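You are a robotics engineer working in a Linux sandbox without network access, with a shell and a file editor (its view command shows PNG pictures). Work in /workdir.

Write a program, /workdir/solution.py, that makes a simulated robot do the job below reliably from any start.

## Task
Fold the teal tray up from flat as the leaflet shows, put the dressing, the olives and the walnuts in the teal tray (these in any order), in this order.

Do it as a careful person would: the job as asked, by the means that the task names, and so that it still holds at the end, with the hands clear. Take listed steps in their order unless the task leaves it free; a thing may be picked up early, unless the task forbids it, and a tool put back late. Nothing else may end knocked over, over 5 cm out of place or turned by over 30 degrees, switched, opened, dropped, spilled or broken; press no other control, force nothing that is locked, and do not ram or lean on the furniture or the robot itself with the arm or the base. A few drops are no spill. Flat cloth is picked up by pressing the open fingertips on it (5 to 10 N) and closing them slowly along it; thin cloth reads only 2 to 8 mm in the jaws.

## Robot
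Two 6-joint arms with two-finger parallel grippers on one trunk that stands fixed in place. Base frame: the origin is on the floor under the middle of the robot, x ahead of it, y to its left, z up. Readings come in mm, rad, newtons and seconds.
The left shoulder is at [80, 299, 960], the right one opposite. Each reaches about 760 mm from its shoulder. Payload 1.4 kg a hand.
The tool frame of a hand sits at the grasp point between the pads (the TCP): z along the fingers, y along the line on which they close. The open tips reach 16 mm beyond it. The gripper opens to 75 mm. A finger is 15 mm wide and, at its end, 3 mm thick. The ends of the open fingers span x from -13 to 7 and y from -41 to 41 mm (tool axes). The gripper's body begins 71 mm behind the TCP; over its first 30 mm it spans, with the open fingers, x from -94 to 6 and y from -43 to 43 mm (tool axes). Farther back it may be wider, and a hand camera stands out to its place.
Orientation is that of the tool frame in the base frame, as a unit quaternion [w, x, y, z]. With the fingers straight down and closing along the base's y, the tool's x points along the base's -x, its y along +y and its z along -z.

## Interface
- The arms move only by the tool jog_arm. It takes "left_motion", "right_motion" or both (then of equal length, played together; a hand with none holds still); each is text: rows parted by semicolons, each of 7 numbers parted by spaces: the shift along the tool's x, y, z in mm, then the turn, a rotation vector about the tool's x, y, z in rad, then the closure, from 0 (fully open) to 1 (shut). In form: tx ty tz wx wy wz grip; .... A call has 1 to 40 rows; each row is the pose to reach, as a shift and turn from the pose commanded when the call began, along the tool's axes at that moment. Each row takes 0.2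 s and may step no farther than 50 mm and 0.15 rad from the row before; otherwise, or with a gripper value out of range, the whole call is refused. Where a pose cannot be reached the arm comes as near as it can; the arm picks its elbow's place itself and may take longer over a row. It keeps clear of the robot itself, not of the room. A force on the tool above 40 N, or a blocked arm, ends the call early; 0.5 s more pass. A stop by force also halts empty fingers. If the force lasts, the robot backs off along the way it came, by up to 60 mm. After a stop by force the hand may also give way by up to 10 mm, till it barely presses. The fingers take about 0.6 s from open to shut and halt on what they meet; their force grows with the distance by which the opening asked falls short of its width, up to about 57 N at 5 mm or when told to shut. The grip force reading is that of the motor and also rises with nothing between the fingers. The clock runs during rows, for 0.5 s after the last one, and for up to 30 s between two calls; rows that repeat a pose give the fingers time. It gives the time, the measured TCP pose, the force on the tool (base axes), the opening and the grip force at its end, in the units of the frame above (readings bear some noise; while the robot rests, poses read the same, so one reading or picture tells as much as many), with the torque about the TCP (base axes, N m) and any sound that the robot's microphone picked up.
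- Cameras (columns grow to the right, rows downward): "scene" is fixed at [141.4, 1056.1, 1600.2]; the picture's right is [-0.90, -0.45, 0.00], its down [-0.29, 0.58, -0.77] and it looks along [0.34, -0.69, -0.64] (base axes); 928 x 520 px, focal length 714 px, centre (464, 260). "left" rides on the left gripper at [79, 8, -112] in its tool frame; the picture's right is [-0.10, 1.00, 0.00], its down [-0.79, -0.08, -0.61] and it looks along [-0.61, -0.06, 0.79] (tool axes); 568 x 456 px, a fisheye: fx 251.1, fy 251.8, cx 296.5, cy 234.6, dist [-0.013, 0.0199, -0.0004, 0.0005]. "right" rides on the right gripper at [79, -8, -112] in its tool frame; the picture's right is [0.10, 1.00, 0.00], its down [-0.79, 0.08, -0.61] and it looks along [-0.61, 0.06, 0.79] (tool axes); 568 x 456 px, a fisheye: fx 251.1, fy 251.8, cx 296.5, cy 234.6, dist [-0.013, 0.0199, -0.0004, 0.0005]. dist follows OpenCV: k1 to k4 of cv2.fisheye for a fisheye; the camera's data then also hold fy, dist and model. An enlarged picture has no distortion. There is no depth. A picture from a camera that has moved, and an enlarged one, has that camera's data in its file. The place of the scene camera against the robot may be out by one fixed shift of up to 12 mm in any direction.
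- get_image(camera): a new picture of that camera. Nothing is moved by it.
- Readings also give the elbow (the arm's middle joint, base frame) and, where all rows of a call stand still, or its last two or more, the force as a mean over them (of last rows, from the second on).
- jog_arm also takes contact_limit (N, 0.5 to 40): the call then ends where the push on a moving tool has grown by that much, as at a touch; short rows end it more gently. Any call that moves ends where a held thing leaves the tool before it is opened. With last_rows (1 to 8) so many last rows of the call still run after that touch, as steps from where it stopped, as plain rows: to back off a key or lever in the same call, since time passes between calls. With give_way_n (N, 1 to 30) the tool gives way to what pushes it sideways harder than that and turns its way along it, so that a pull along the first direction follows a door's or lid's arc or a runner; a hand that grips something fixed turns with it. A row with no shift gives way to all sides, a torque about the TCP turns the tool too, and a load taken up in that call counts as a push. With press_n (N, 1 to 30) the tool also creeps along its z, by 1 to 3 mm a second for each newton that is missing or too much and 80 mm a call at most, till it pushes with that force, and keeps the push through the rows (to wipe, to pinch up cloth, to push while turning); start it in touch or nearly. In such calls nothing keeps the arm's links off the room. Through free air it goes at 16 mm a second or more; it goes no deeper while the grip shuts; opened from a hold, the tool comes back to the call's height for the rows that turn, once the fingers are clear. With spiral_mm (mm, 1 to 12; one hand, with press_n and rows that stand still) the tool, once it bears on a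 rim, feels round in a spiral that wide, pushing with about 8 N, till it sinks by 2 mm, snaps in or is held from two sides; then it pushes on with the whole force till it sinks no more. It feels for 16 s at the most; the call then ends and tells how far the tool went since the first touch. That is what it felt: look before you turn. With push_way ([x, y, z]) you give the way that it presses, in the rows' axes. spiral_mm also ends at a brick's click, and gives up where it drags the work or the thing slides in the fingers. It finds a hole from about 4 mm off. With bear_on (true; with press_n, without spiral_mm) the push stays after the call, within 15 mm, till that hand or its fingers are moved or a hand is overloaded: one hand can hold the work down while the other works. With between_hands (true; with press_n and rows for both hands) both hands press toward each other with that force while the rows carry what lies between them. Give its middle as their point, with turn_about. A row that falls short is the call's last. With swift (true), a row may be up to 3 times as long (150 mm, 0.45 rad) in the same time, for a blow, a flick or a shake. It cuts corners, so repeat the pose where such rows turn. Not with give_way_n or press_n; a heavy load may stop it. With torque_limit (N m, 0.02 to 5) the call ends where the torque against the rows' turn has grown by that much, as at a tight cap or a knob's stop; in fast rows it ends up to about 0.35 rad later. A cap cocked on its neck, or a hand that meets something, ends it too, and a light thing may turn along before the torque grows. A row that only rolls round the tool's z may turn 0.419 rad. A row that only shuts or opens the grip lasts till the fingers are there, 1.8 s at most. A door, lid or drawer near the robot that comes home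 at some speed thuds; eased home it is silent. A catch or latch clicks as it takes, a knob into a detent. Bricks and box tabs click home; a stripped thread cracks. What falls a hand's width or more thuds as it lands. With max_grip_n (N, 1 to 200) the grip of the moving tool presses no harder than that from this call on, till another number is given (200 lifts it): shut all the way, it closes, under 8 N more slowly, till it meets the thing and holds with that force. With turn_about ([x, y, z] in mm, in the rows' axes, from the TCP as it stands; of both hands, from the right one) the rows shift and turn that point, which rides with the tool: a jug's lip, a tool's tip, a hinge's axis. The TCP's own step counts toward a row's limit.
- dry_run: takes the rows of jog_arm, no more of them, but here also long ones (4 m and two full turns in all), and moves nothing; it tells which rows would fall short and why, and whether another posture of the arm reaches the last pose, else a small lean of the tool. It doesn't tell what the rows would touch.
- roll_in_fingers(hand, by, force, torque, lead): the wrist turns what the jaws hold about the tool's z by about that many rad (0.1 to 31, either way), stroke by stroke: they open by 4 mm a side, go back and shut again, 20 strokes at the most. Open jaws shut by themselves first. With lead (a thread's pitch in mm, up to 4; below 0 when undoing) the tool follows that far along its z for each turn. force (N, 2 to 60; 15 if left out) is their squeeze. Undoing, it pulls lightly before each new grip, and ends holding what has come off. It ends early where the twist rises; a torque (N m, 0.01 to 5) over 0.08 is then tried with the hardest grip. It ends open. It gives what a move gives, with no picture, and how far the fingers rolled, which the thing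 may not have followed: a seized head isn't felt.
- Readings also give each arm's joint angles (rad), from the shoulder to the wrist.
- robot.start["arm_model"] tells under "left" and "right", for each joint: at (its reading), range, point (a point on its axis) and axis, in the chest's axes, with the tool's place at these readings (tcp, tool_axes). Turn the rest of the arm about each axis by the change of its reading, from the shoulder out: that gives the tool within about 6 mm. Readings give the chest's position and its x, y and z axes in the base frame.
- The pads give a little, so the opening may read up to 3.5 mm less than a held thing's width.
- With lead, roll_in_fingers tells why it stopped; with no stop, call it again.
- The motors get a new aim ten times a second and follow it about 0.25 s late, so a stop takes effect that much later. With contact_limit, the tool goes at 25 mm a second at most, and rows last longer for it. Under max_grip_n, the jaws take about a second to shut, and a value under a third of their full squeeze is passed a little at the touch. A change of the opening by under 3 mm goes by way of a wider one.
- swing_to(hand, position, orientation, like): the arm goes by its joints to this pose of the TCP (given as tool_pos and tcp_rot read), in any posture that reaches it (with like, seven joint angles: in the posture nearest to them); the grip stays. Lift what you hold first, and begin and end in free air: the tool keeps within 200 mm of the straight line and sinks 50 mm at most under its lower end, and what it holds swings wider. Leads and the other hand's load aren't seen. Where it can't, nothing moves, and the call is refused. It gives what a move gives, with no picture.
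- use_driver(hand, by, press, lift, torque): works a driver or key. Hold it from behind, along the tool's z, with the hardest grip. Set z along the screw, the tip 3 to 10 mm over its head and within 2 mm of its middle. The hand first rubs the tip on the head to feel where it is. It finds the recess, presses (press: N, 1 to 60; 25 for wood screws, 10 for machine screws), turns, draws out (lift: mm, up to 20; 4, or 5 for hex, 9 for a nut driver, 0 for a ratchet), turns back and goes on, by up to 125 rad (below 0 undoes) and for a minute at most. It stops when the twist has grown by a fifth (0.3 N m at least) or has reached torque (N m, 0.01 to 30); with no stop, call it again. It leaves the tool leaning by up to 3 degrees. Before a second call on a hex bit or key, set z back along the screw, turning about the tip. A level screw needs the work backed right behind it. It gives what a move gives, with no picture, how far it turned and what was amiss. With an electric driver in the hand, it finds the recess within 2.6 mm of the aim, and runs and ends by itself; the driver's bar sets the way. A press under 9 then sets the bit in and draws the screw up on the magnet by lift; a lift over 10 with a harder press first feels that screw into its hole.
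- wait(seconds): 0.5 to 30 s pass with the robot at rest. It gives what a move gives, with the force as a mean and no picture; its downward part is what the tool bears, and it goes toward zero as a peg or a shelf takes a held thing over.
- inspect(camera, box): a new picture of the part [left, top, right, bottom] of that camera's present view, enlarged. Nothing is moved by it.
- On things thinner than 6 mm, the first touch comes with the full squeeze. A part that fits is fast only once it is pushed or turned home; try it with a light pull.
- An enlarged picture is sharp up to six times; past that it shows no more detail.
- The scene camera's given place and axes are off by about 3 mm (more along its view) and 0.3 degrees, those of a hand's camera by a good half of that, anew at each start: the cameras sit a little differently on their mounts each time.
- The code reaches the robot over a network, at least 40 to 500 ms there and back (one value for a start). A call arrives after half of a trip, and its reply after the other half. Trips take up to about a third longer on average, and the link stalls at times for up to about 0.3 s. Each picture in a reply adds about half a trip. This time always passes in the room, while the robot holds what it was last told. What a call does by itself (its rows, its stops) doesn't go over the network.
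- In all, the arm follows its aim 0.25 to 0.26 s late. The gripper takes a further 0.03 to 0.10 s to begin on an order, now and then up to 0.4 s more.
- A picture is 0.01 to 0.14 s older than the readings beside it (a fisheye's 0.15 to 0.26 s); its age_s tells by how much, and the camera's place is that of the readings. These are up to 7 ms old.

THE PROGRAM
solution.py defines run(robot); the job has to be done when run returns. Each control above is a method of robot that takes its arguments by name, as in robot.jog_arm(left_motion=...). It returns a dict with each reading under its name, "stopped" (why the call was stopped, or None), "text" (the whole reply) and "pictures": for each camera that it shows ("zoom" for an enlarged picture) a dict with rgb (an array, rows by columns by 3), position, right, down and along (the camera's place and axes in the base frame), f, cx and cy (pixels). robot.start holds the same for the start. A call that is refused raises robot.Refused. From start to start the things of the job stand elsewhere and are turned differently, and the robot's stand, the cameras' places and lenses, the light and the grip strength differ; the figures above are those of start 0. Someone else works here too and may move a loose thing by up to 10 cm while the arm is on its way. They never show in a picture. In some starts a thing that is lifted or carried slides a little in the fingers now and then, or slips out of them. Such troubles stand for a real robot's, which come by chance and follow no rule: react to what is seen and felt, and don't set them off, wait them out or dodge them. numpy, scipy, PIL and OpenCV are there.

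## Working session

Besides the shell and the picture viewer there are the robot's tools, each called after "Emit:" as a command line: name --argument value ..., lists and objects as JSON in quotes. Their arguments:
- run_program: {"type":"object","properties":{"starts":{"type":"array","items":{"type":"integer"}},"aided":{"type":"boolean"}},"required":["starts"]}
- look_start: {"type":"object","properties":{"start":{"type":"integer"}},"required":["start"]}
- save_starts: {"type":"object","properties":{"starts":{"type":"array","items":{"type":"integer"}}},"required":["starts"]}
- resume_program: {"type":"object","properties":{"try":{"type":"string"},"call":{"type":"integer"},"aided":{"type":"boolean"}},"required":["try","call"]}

Start 0 reads:
time_s: 0.0
left_tool_pos: [335.6, 278.5, 952.8]
left_tcp_rot: [0.001, 0.001, 1.0, 0.003]
left_wrist_force: [1.0, 0.2, 0.1]
left_moment: [-0.05, -0.03, 0.01]
left_finger_gap: 75.0
left_gripper_force: 0.1
left_joint angles: [0.07, 0.187, 0.0, 1.726, 1.225, 1.576, 0.068]
left_elbow: [128.9, 295.0, 1218.9]
right_tool_pos: [295.0, -408.5, 978.7]
right_tcp_rot: [0.0, 0.001, 1.0, -0.005]
right_wrist_force: [-0.1, -0.5, 0.0]
right_moment: [-0.03, 0.01, 0.03]
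right_finger_gap: 75.0
right_gripper_force: 0.0
right_joint angles: [-0.367, 0.099, 0.0, 1.726, 1.312, 1.58, -0.365]
right_elbow: [103.1, -316.8, 1223.0]
chest position: [-0.1, -0.0, 959.8]
chest axes: [[1.0, -0.0004, 0.0], [0.0004, 1.0, 0.0], [0.0, 0.0, 1.0]]
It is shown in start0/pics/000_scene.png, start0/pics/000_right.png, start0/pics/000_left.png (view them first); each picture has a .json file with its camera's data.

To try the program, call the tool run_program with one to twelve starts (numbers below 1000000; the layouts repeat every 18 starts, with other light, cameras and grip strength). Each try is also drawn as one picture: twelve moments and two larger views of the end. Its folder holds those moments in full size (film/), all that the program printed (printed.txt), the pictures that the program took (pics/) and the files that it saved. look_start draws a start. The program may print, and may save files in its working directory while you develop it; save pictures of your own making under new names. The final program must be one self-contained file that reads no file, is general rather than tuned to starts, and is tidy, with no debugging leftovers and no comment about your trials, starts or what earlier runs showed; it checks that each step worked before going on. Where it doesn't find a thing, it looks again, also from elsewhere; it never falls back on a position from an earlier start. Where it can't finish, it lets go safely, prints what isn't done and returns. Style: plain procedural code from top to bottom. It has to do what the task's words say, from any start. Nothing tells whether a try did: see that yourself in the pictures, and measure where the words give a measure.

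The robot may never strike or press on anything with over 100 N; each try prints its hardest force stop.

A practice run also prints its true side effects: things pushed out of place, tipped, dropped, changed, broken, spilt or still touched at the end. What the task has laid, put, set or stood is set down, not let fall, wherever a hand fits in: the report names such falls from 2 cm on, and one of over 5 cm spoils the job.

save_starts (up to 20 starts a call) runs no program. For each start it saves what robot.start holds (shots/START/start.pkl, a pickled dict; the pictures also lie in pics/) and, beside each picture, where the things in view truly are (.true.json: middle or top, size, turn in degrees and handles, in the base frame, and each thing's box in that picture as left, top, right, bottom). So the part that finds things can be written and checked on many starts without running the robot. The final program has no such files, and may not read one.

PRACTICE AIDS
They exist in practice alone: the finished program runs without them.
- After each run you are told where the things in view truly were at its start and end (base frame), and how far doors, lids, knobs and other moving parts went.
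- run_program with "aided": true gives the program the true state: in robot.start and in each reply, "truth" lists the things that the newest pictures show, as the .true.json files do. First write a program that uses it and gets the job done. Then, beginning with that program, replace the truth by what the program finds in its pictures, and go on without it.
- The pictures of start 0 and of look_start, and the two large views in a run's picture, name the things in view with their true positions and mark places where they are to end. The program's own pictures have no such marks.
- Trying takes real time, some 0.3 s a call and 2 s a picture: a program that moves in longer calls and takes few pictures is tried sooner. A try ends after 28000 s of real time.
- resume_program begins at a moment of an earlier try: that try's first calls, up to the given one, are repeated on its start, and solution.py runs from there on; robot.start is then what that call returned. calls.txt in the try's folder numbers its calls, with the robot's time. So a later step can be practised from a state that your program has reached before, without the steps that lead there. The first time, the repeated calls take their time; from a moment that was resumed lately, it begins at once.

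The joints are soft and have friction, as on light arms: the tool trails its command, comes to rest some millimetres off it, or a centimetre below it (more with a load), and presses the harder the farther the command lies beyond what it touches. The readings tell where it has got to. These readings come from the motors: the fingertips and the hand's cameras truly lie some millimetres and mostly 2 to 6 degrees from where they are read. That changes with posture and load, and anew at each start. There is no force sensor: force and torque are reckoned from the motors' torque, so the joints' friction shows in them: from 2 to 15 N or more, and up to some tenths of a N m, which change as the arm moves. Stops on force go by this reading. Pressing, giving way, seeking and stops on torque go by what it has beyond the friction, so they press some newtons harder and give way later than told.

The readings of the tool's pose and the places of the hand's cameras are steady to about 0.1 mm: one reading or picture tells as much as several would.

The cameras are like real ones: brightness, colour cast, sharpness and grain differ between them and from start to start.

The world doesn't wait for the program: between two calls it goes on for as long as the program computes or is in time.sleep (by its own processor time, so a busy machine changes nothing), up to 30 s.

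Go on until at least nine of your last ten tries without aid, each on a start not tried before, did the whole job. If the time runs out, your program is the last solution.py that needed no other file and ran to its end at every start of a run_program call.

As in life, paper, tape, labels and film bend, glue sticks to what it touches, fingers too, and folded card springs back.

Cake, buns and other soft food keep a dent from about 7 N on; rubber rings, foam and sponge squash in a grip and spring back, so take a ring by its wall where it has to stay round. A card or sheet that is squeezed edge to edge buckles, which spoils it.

```bash
cd /workdir; ls -laR . | head -50; cat start0/pics/*.json; nproc; free -g; python3 -V
```

```text
.:
total 16
drwxr-xr-x  4 agent agent 4096 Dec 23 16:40 .
drwxr-xr-x 22 root  root  4096 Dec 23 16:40 ..
drwxr-xr-x  2 agent agent 4096 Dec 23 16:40 pics
drwxr-xr-x  3 agent agent 4096 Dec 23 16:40 start0

./pics:
total 8
drwxr-xr-x 2 agent agent 4096 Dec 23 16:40 .
drwxr-xr-x 4 agent agent 4096 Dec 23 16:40 ..

./start0:
total 12
drwxr-xr-x 3 agent agent 4096 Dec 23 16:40 .
drwxr-xr-x 4 agent agent 4096 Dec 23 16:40 ..
drwxr-xr-x 2 agent agent 4096 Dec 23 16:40 pics

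./start0/pics:
total 1344
drwxr-xr-x 2 agent agent   4096 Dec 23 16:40 .
drwxr-xr-x 3 agent agent   4096 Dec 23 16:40 ..
-rw-r--r-- 1 agent agent    272 Jan  1  1970 000_left.json
-rw-r--r-- 1 agent agent 339584 Jan  1  1970 000_left.png
-rw-r--r-- 1 agent agent    273 Jan  1  1970 000_right.json
-rw-r--r-- 1 agent agent 389221 Jan  1  1970 000_right.png
-rw-r--r-- 1 agent agent    198 Jan  1  1970 000_scene.json
-rw-r--r-- 1 agent agent 619073 Jan  1  1970 000_scene.png
{"position": [257.0, 286.3, 1064.9], "right": [0.0992, 0.995, 0.0038], "down": [0.7857, -0.0807, 0.6133], "along": [0.6106, -0.0579, -0.7899], "f": 251.1, "cx": 296.5, "cy": 234.6, "fy": 251.8, "dist": [-0.013, 0.0199, -0.0004, 0.0005], "model": "fisheye", "age_s": 0.169}{"position": [216.3, -415.7, 1091.0], "right": [-0.0965, 0.9953, -0.0099], "down": [0.787, 0.0824, 0.6113], "along": [0.6093, 0.0512, -0.7913], "f": 251.1, "cx": 296.5, "cy": 234.6, "fy": 251.8, "dist": [-0.013, 0.0199, -0.0004, 0.0005], "model": "fisheye", "age_s": 0.207}{"position": [141.4, 1056.1, 1600.2], "right": [-0.8953, -0.4454, 0.0], "down": [-0.2864, 0.5758, -0.7658], "along": [0.3411, -0.6856, -0.6431], "f": 714.3, "cx": 464.0, "cy": 260.0, "age_s": 0.036}2
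               total        used        free      shared  buff/cache   available
Mem:               3           0           3           0           0           3
Swap:              0           0           0
Python 3.13.15
```

View /workdir/start0/pics/000_scene.png

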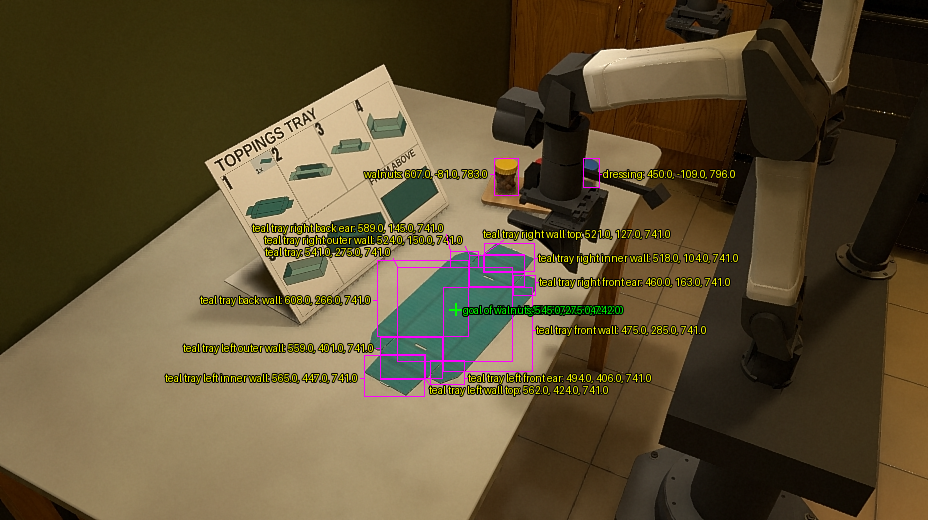

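View /workdir/start0/pics/000_right.png

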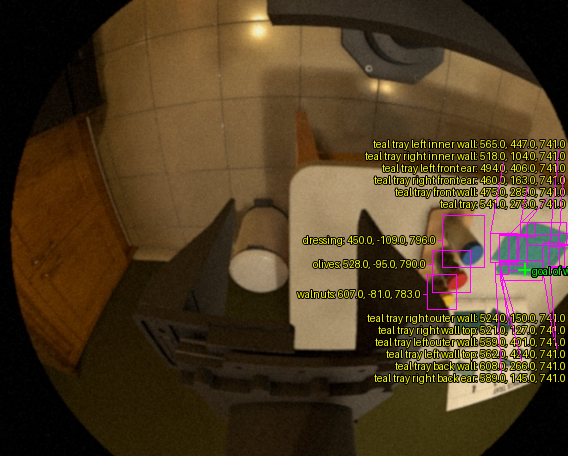

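View /workdir/start0/pics/000_left.png

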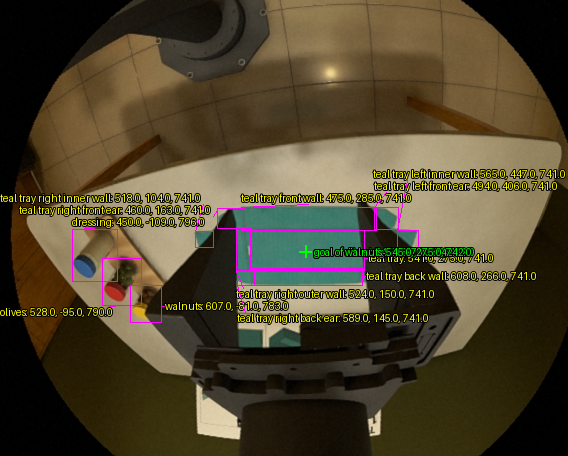

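Emit:
save_starts --starts '[0,1,2,3,4,5,6,7,8,9,10,11,12,13,14,15,16,17]'

```text
shots/0: start.pkl, pics/000_scene.true.json, pics/000_right.true.json, pics/000_left.true.json
shots/1: start.pkl, pics/000_scene.true.json, pics/000_right.true.json, pics/000_left.true.json
shots/2: start.pkl, pics/000_scene.true.json, pics/000_right.true.json, pics/000_left.true.json
shots/3: start.pkl, pics/000_scene.true.json, pics/000_right.true.json, pics/000_left.true.json
shots/4: start.pkl, pics/000_scene.true.json, pics/000_right.true.json, pics/000_left.true.json
shots/5: start.pkl, pics/000_scene.true.json, pics/000_right.true.json, pics/000_left.true.json
shots/6: start.pkl, pics/000_scene.true.json, pics/000_right.true.json, pics/000_left.true.json
shots/7: start.pkl, pics/000_scene.true.json, pics/000_right.true.json, pics/000_left.true.json
shots/8: start.pkl, pics/000_scene.true.json, pics/000_right.true.json, pics/000_left.true.json
shots/9: start.pkl, pics/000_scene.true.json, pics/000_right.true.json, pics/000_left.true.json
shots/10: start.pkl, pics/000_scene.true.json, pics/000_right.true.json, pics/000_left.true.json
shots/11: start.pkl, pics/000_scene.true.json, pics/000_right.true.json, pics/000_left.true.json
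shots/12: start.pkl, pics/000_scene.true.json, pics/000_right.true.json, pics/000_left.true.json
shots/13: start.pkl, pics/000_scene.true.json, pics/000_right.true.json, pics/000_left.true.json
shots/14: start.pkl, pics/000_scene.true.json, pics/000_right.true.json, pics/000_left.true.json
shots/15: start.pkl, pics/000_scene.true.json, pics/000_right.true.json, pics/000_left.true.json
shots/16: start.pkl, pics/000_scene.true.json, pics/000_right.true.json, pics/000_left.true.json
shots/17: start.pkl, pics/000_scene.true.json, pics/000_right.true.json, pics/000_left.true.json
```

```bash
cd /workdir; ls -R shots/0; cat shots/0/pics/000_scene.true.json; python3 -c "
import pickle
s=pickle.load(open('shots/0/start.pkl','rb'))
for k,v in s.items():
    if k=='pictures':
        for c,p in v.items(): print(c,{a:(b if a!='rgb' else b.shape) for a,b in p.items()})
    else: print(k,repr(v))
"
```

```text
shots/0:
pics
start.pkl

shots/0/pics:
000_left.json
000_left.png
000_left.true.json
000_right.json
000_right.png
000_right.true.json
000_scene.json
000_scene.png
000_scene.true.json
{"time_s": 0.0, "things": [{"name": "teal tray", "centre": [541.0, 275.0, 741.0], "size": [211.0, 92.0, 2.0], "yaw": -98.0, "tilt": 0, "foot_top_z": [740.0, 742.0], "box": [397, 267, 512, 361]}, {"name": "dressing", "centre": [450.0, -109.0, 796.0], "size": [48.0, 48.0, 88.0], "yaw": 48.0, "tilt": 0, "foot_top_z": [752.0, 840.0], "box": [583, 158, 599, 187]}, {"name": "teal tray inside", "top": [545.0, 275.0, 742.0], "size": [172.0, 66.0], "yaw": -98.0}, {"name": "olives", "centre": [528.0, -95.0, 790.0], "size": [48.0, 48.0, 76.0], "yaw": 56.0, "tilt": 0, "foot_top_z": [752.0, 828.0]}, {"name": "walnuts", "centre": [607.0, -81.0, 783.0], "size": [48.0, 48.0, 62.0], "yaw": 64.0, "tilt": 0, "foot_top_z":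 [752.0, 814.0], "box": [494, 158, 518, 195]}, {"name": "teal tray front wall", "centre": [475.0, 285.0, 741.0], "moves": "turns", "axis": [0.14, 0.99, 0.0], "pivot": [496.0, 282.0, 741.0], "now": -0.0, "shut_open": [90.0, 0.0], "box": [443, 287, 532, 371]}, {"name": "teal tray right front ear", "centre": [460.0, 163.0, 741.0], "handles": [[462.0, 148.0, 741.0]], "moves": "turns", "axis": [-0.99, 0.14, 0.0], "pivot": [460.0, 182.0, 741.0], "now": 0.0, "shut_open": [90.0, 0.0], "box": [513, 275, 535, 295]}, {"name": "teal tray left front ear", "centre": [494.0, 406.0, 741.0], "handles": [[499.0, 420.0, 741.0]], "moves": "turns", "axis": [0.99, -0.14, 0.0], "pivot": [489.0, 387.0, 741.0], "now": 0.0, "shut_open": [90.0, 0.0], "box": [430, 360, 464, 384]}, {"name": "teal tray right outer wall", "centre": [524.0, 150.0, 741.0], "moves": "turns", "axis": [-0.99, 0.14, 0.0], "pivot": [527.0, 171.0, 741.0], "now": 0.0, "shut_open": [90.0, 0.0], "box": [469, 255, 524, 286]}, {"name": "teal tray right wall top", "centre": [521.0, 127.0, 741.0], "moves": "turns", "axis": [-0.99, 0.14, 0.0], "pivot": [521.0, 129.0, 741.0], "now": -0.0, "shut_open": [90.0, 0.0], "box": [483, 254, 524, 272]}, {"name": "teal tray right inner wall", "centre": [518.0, 104.0, 741.0], "handles": [[516.0, 91.0, 741.0]], "moves": "turns", "axis": [-0.99, 0.14, 0.0], "pivot": [520.0, 124.0, 741.0], "now": -0.0, "shut_open": [90.0, 0.0], "box": [484, 243, 534, 271]}, {"name": "teal tray left outer wall", "centre": [559.0, 401.0, 741.0], "moves": "turns", "axis": [0.99, -0.14, 0.0], "pivot": [556.0, 380.0, 741.0], "now": 0.0, "shut_open": [90.0, 0.0], "box": [380, 337, 442, 378]}, {"name": "teal tray left wall top", "centre": [562.0, 424.0, 741.0], "moves": "turns", "axis": [0.99, -0.14, 0.0], "pivot": [562.0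, 422.0, 741.0], "now": -0.0, "shut_open": [90.0, 0.0], "box": [380, 354, 425, 379]}, {"name": "teal tray back wall", "centre": [608.0, 266.0, 741.0], "moves": "turns", "axis": [-0.14, -0.99, 0.0], "pivot": [587.0, 269.0, 741.0], "now": -0.0, "shut_open": [90.0, 0.0], "box": [377, 260, 468, 336]}, {"name": "teal tray left inner wall", "centre": [565.0, 447.0, 741.0], "handles": [[567.0, 459.0, 741.0]], "moves": "turns", "axis": [0.99, -0.14, 0.0], "pivot": [562.0, 427.0, 741.0], "now": -0.0, "shut_open": [90.0, 0.0], "box": [364, 355, 424, 396]}, {"name": "teal tray right back ear", "centre": [589.0, 145.0, 741.0], "handles": [[583.0, 131.0, 741.0]], "moves": "turns", "axis": [-0.99, 0.14, 0.0], "pivot": [594.0, 164.0, 741.0], "now": 0.0, "shut_open": [90.0, 0.0], "box": [450, 251, 478, 267]}]}stopped None
text 'time_s: 0.0\nleft_tool_pos: [335.6, 278.5, 952.8]\nleft_tcp_rot: [0.001, 0.001, 1.0, 0.003]\nleft_wrist_force: [1.0, 0.2, 0.1]\nleft_moment: [-0.05, -0.03, 0.01]\nleft_finger_gap: 75.0\nleft_gripper_force: 0.1\nleft_joint angles: [0.07, 0.187, 0.0, 1.726, 1.225, 1.576, 0.068]\nleft_elbow: [128.9, 295.0, 1218.9]\nright_tool_pos: [295.0, -408.5, 978.7]\nright_tcp_rot: [0.0, 0.001, 1.0, -0.005]\nright_wrist_force: [-0.1, -0.5, 0.0]\nright_moment: [-0.03, 0.01, 0.03]\nright_finger_gap: 75.0\nright_gripper_force: 0.0\nright_joint angles: [-0.367, 0.099, 0.0, 1.726, 1.312, 1.58, -0.365]\nright_elbow: [103.1, -316.8, 1223.0]\nchest position: [-0.1, -0.0, 959.8]\nchest axes: [[1.0, -0.0004, 0.0], [0.0004, 1.0, 0.0], [0.0, 0.0, 1.0]]'
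time_s 0.0
left_tool_pos [335.6, 278.5, 952.8]
left_tcp_rot [0.001, 0.001, 1.0, 0.003]
left_wrist_force [1.0, 0.2, 0.1]
left_moment [-0.05, -0.03, 0.01]
left_finger_gap 75.0
left_gripper_force 0.1
left_joint angles [0.07, 0.187, 0.0, 1.726, 1.225, 1.576, 0.068]
left_elbow [128.9, 295.0, 1218.9]
right_tool_pos [295.0, -408.5, 978.7]
right_tcp_rot [0.0, 0.001, 1.0, -0.005]
right_wrist_force [-0.1, -0.5, 0.0]
right_moment [-0.03, 0.01, 0.03]
right_finger_gap 75.0
right_gripper_force 0.0
right_joint angles [-0.367, 0.099, 0.0, 1.726, 1.312, 1.58, -0.365]
right_elbow [103.1, -316.8, 1223.0]
chest position [-0.1, -0.0, 959.8]
chest axes [[1.0, -0.0004, 0.0], [0.0004, 1.0, 0.0], [0.0, 0.0, 1.0]]
scene {'position': array([ 141.4, 1056.1, 1600.2]), 'right': array([-0.8953, -0.4454,  0.    ]), 'down': array([-0.2864,  0.5758, -0.7658]), 'along': array([ 0.3411, -0.6856, -0.6431]), 'f': 714.3, 'cx': 464.0, 'cy': 260.0, 'age_s': 0.036, 'rgb': (520, 928, 3)}
right {'position': array([ 216.3, -415.7, 1091. ]), 'right': array([-0.0965,  0.9953, -0.0099]), 'down': array([0.787 , 0.0824, 0.6113]), 'along': array([ 0.6093,  0.0512, -0.7913]), 'f': 251.1, 'cx': 296.5, 'cy': 234.6, 'fy': 251.8, 'dist': array([-0.013 ,  0.0199, -0.0004,  0.0005]), 'model': 'fisheye', 'age_s': 0.207, 'rgb': (456, 568, 3)}
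left {'position': array([ 257. ,  286.3, 1064.9]), 'right': array([0.0992, 0.995 , 0.0038]), 'down': array([ 0.7857, -0.0807,  0.6133]), 'along': array([ 0.6106, -0.0579, -0.7899]), 'f': 251.1, 'cx': 296.5, 'cy': 234.6, 'fy': 251.8, 'dist': array([-0.013 ,  0.0199, -0.0004,  0.0005]), 'model': 'fisheye', 'age_s': 0.169, 'rgb': (456, 568, 3)}
arm_model {'left': {'at': [0.06929, 0.18745, 0.0, 1.72648, 1.22592, 1.57533, 0.06772], 'range': [[-2.58309, 3.01942], [-1.53589, 2.05949], [0.0, 0.0], [0.03491, 3.05433], [-1.53589, 1.53589], [0.03491, 3.10669], [-2.05949, 2.05949]], 'point': [[60.0, 300.0, -40.9], [80.0, 298.6, 0.0], [80.0, 298.6, 0.0], [129.0, 295.2, 259.4], [379.3, 277.8, 233.4], [418.9, 275.1, 159.5], [379.5, 278.0, 124.1]], 'axis': [[0.0, 0.0, -1.0], [0.0692, 0.9976, 0.0], [0.0, 0.0, 0.0], [0.0692, 0.9976, 0.0], [0.0692, 0.9976, 0.0], [0.9976, -0.0692, 0.0018], [-0.0021, -0.0044, 1.0]], 'slides': [False, False, False, False, False, False, False], 'tcp': [335.8, 278.6, -7.0], 'tool_axes': [[-1.0, 0.0015, -0.0021], [0.0015, 1.0, 0.0044], [0.0021, 0.0044, -1.0]]}, 'right': {'at': [-0.366, 0.09983, 0.0, 1.72631, 1.31196, 1.57935, -0.36512], 'range': [[-2.58309, 3.01942], [-1.53589, 2.05949], [0.0, 0.0], [0.03491, 3.05433], [-1.53589, 1.53589], [0.03491, 3.10669], [-2.05949, 2.05949]], 'point': [[60.0, -300.0, -40.9], [78.7, -307.1, 0.0], [78.7, -307.1, 0.0], [103.2, -316.5, 262.7], [338.8, -406.8, 258.9], [375.9, -421.0, 185.0], [339.0, -407.2, 149.6]], 'axis': [[0.0, 0.0, 1.0], [0.3578, 0.9338, 0.0], [0.0, 0.0, 0.0], [0.3578, 0.9338, 0.0], [0.3578, 0.9338, 0.0], [-0.9338, 0.3578, -0.0036], [0.0003, -0.0092, -1.0]], 'slides': [False, False, False, False, False, False, False], 'tcp': [295.0, -408.4, 18.6], 'tool_axes': [[-1.0, 0.0008, -0.0003], [0.0008, 1.0, -0.0092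], [0.0003, -0.0092, -1.0]]}}
```

```bash
cd /workdir; python3 -c "
from PIL import Image
for k in range(3):
    M=Image.new('RGB',(928*2,520*3))
    for i in range(6):
        M.paste(Image.open(f'shots/{k*6+i}/pics/000_scene.png'),((i%2)*928,(i//2)*520))
    M.save(f'/tmp/m{k}.png')
"
```

```text
(no output)
```

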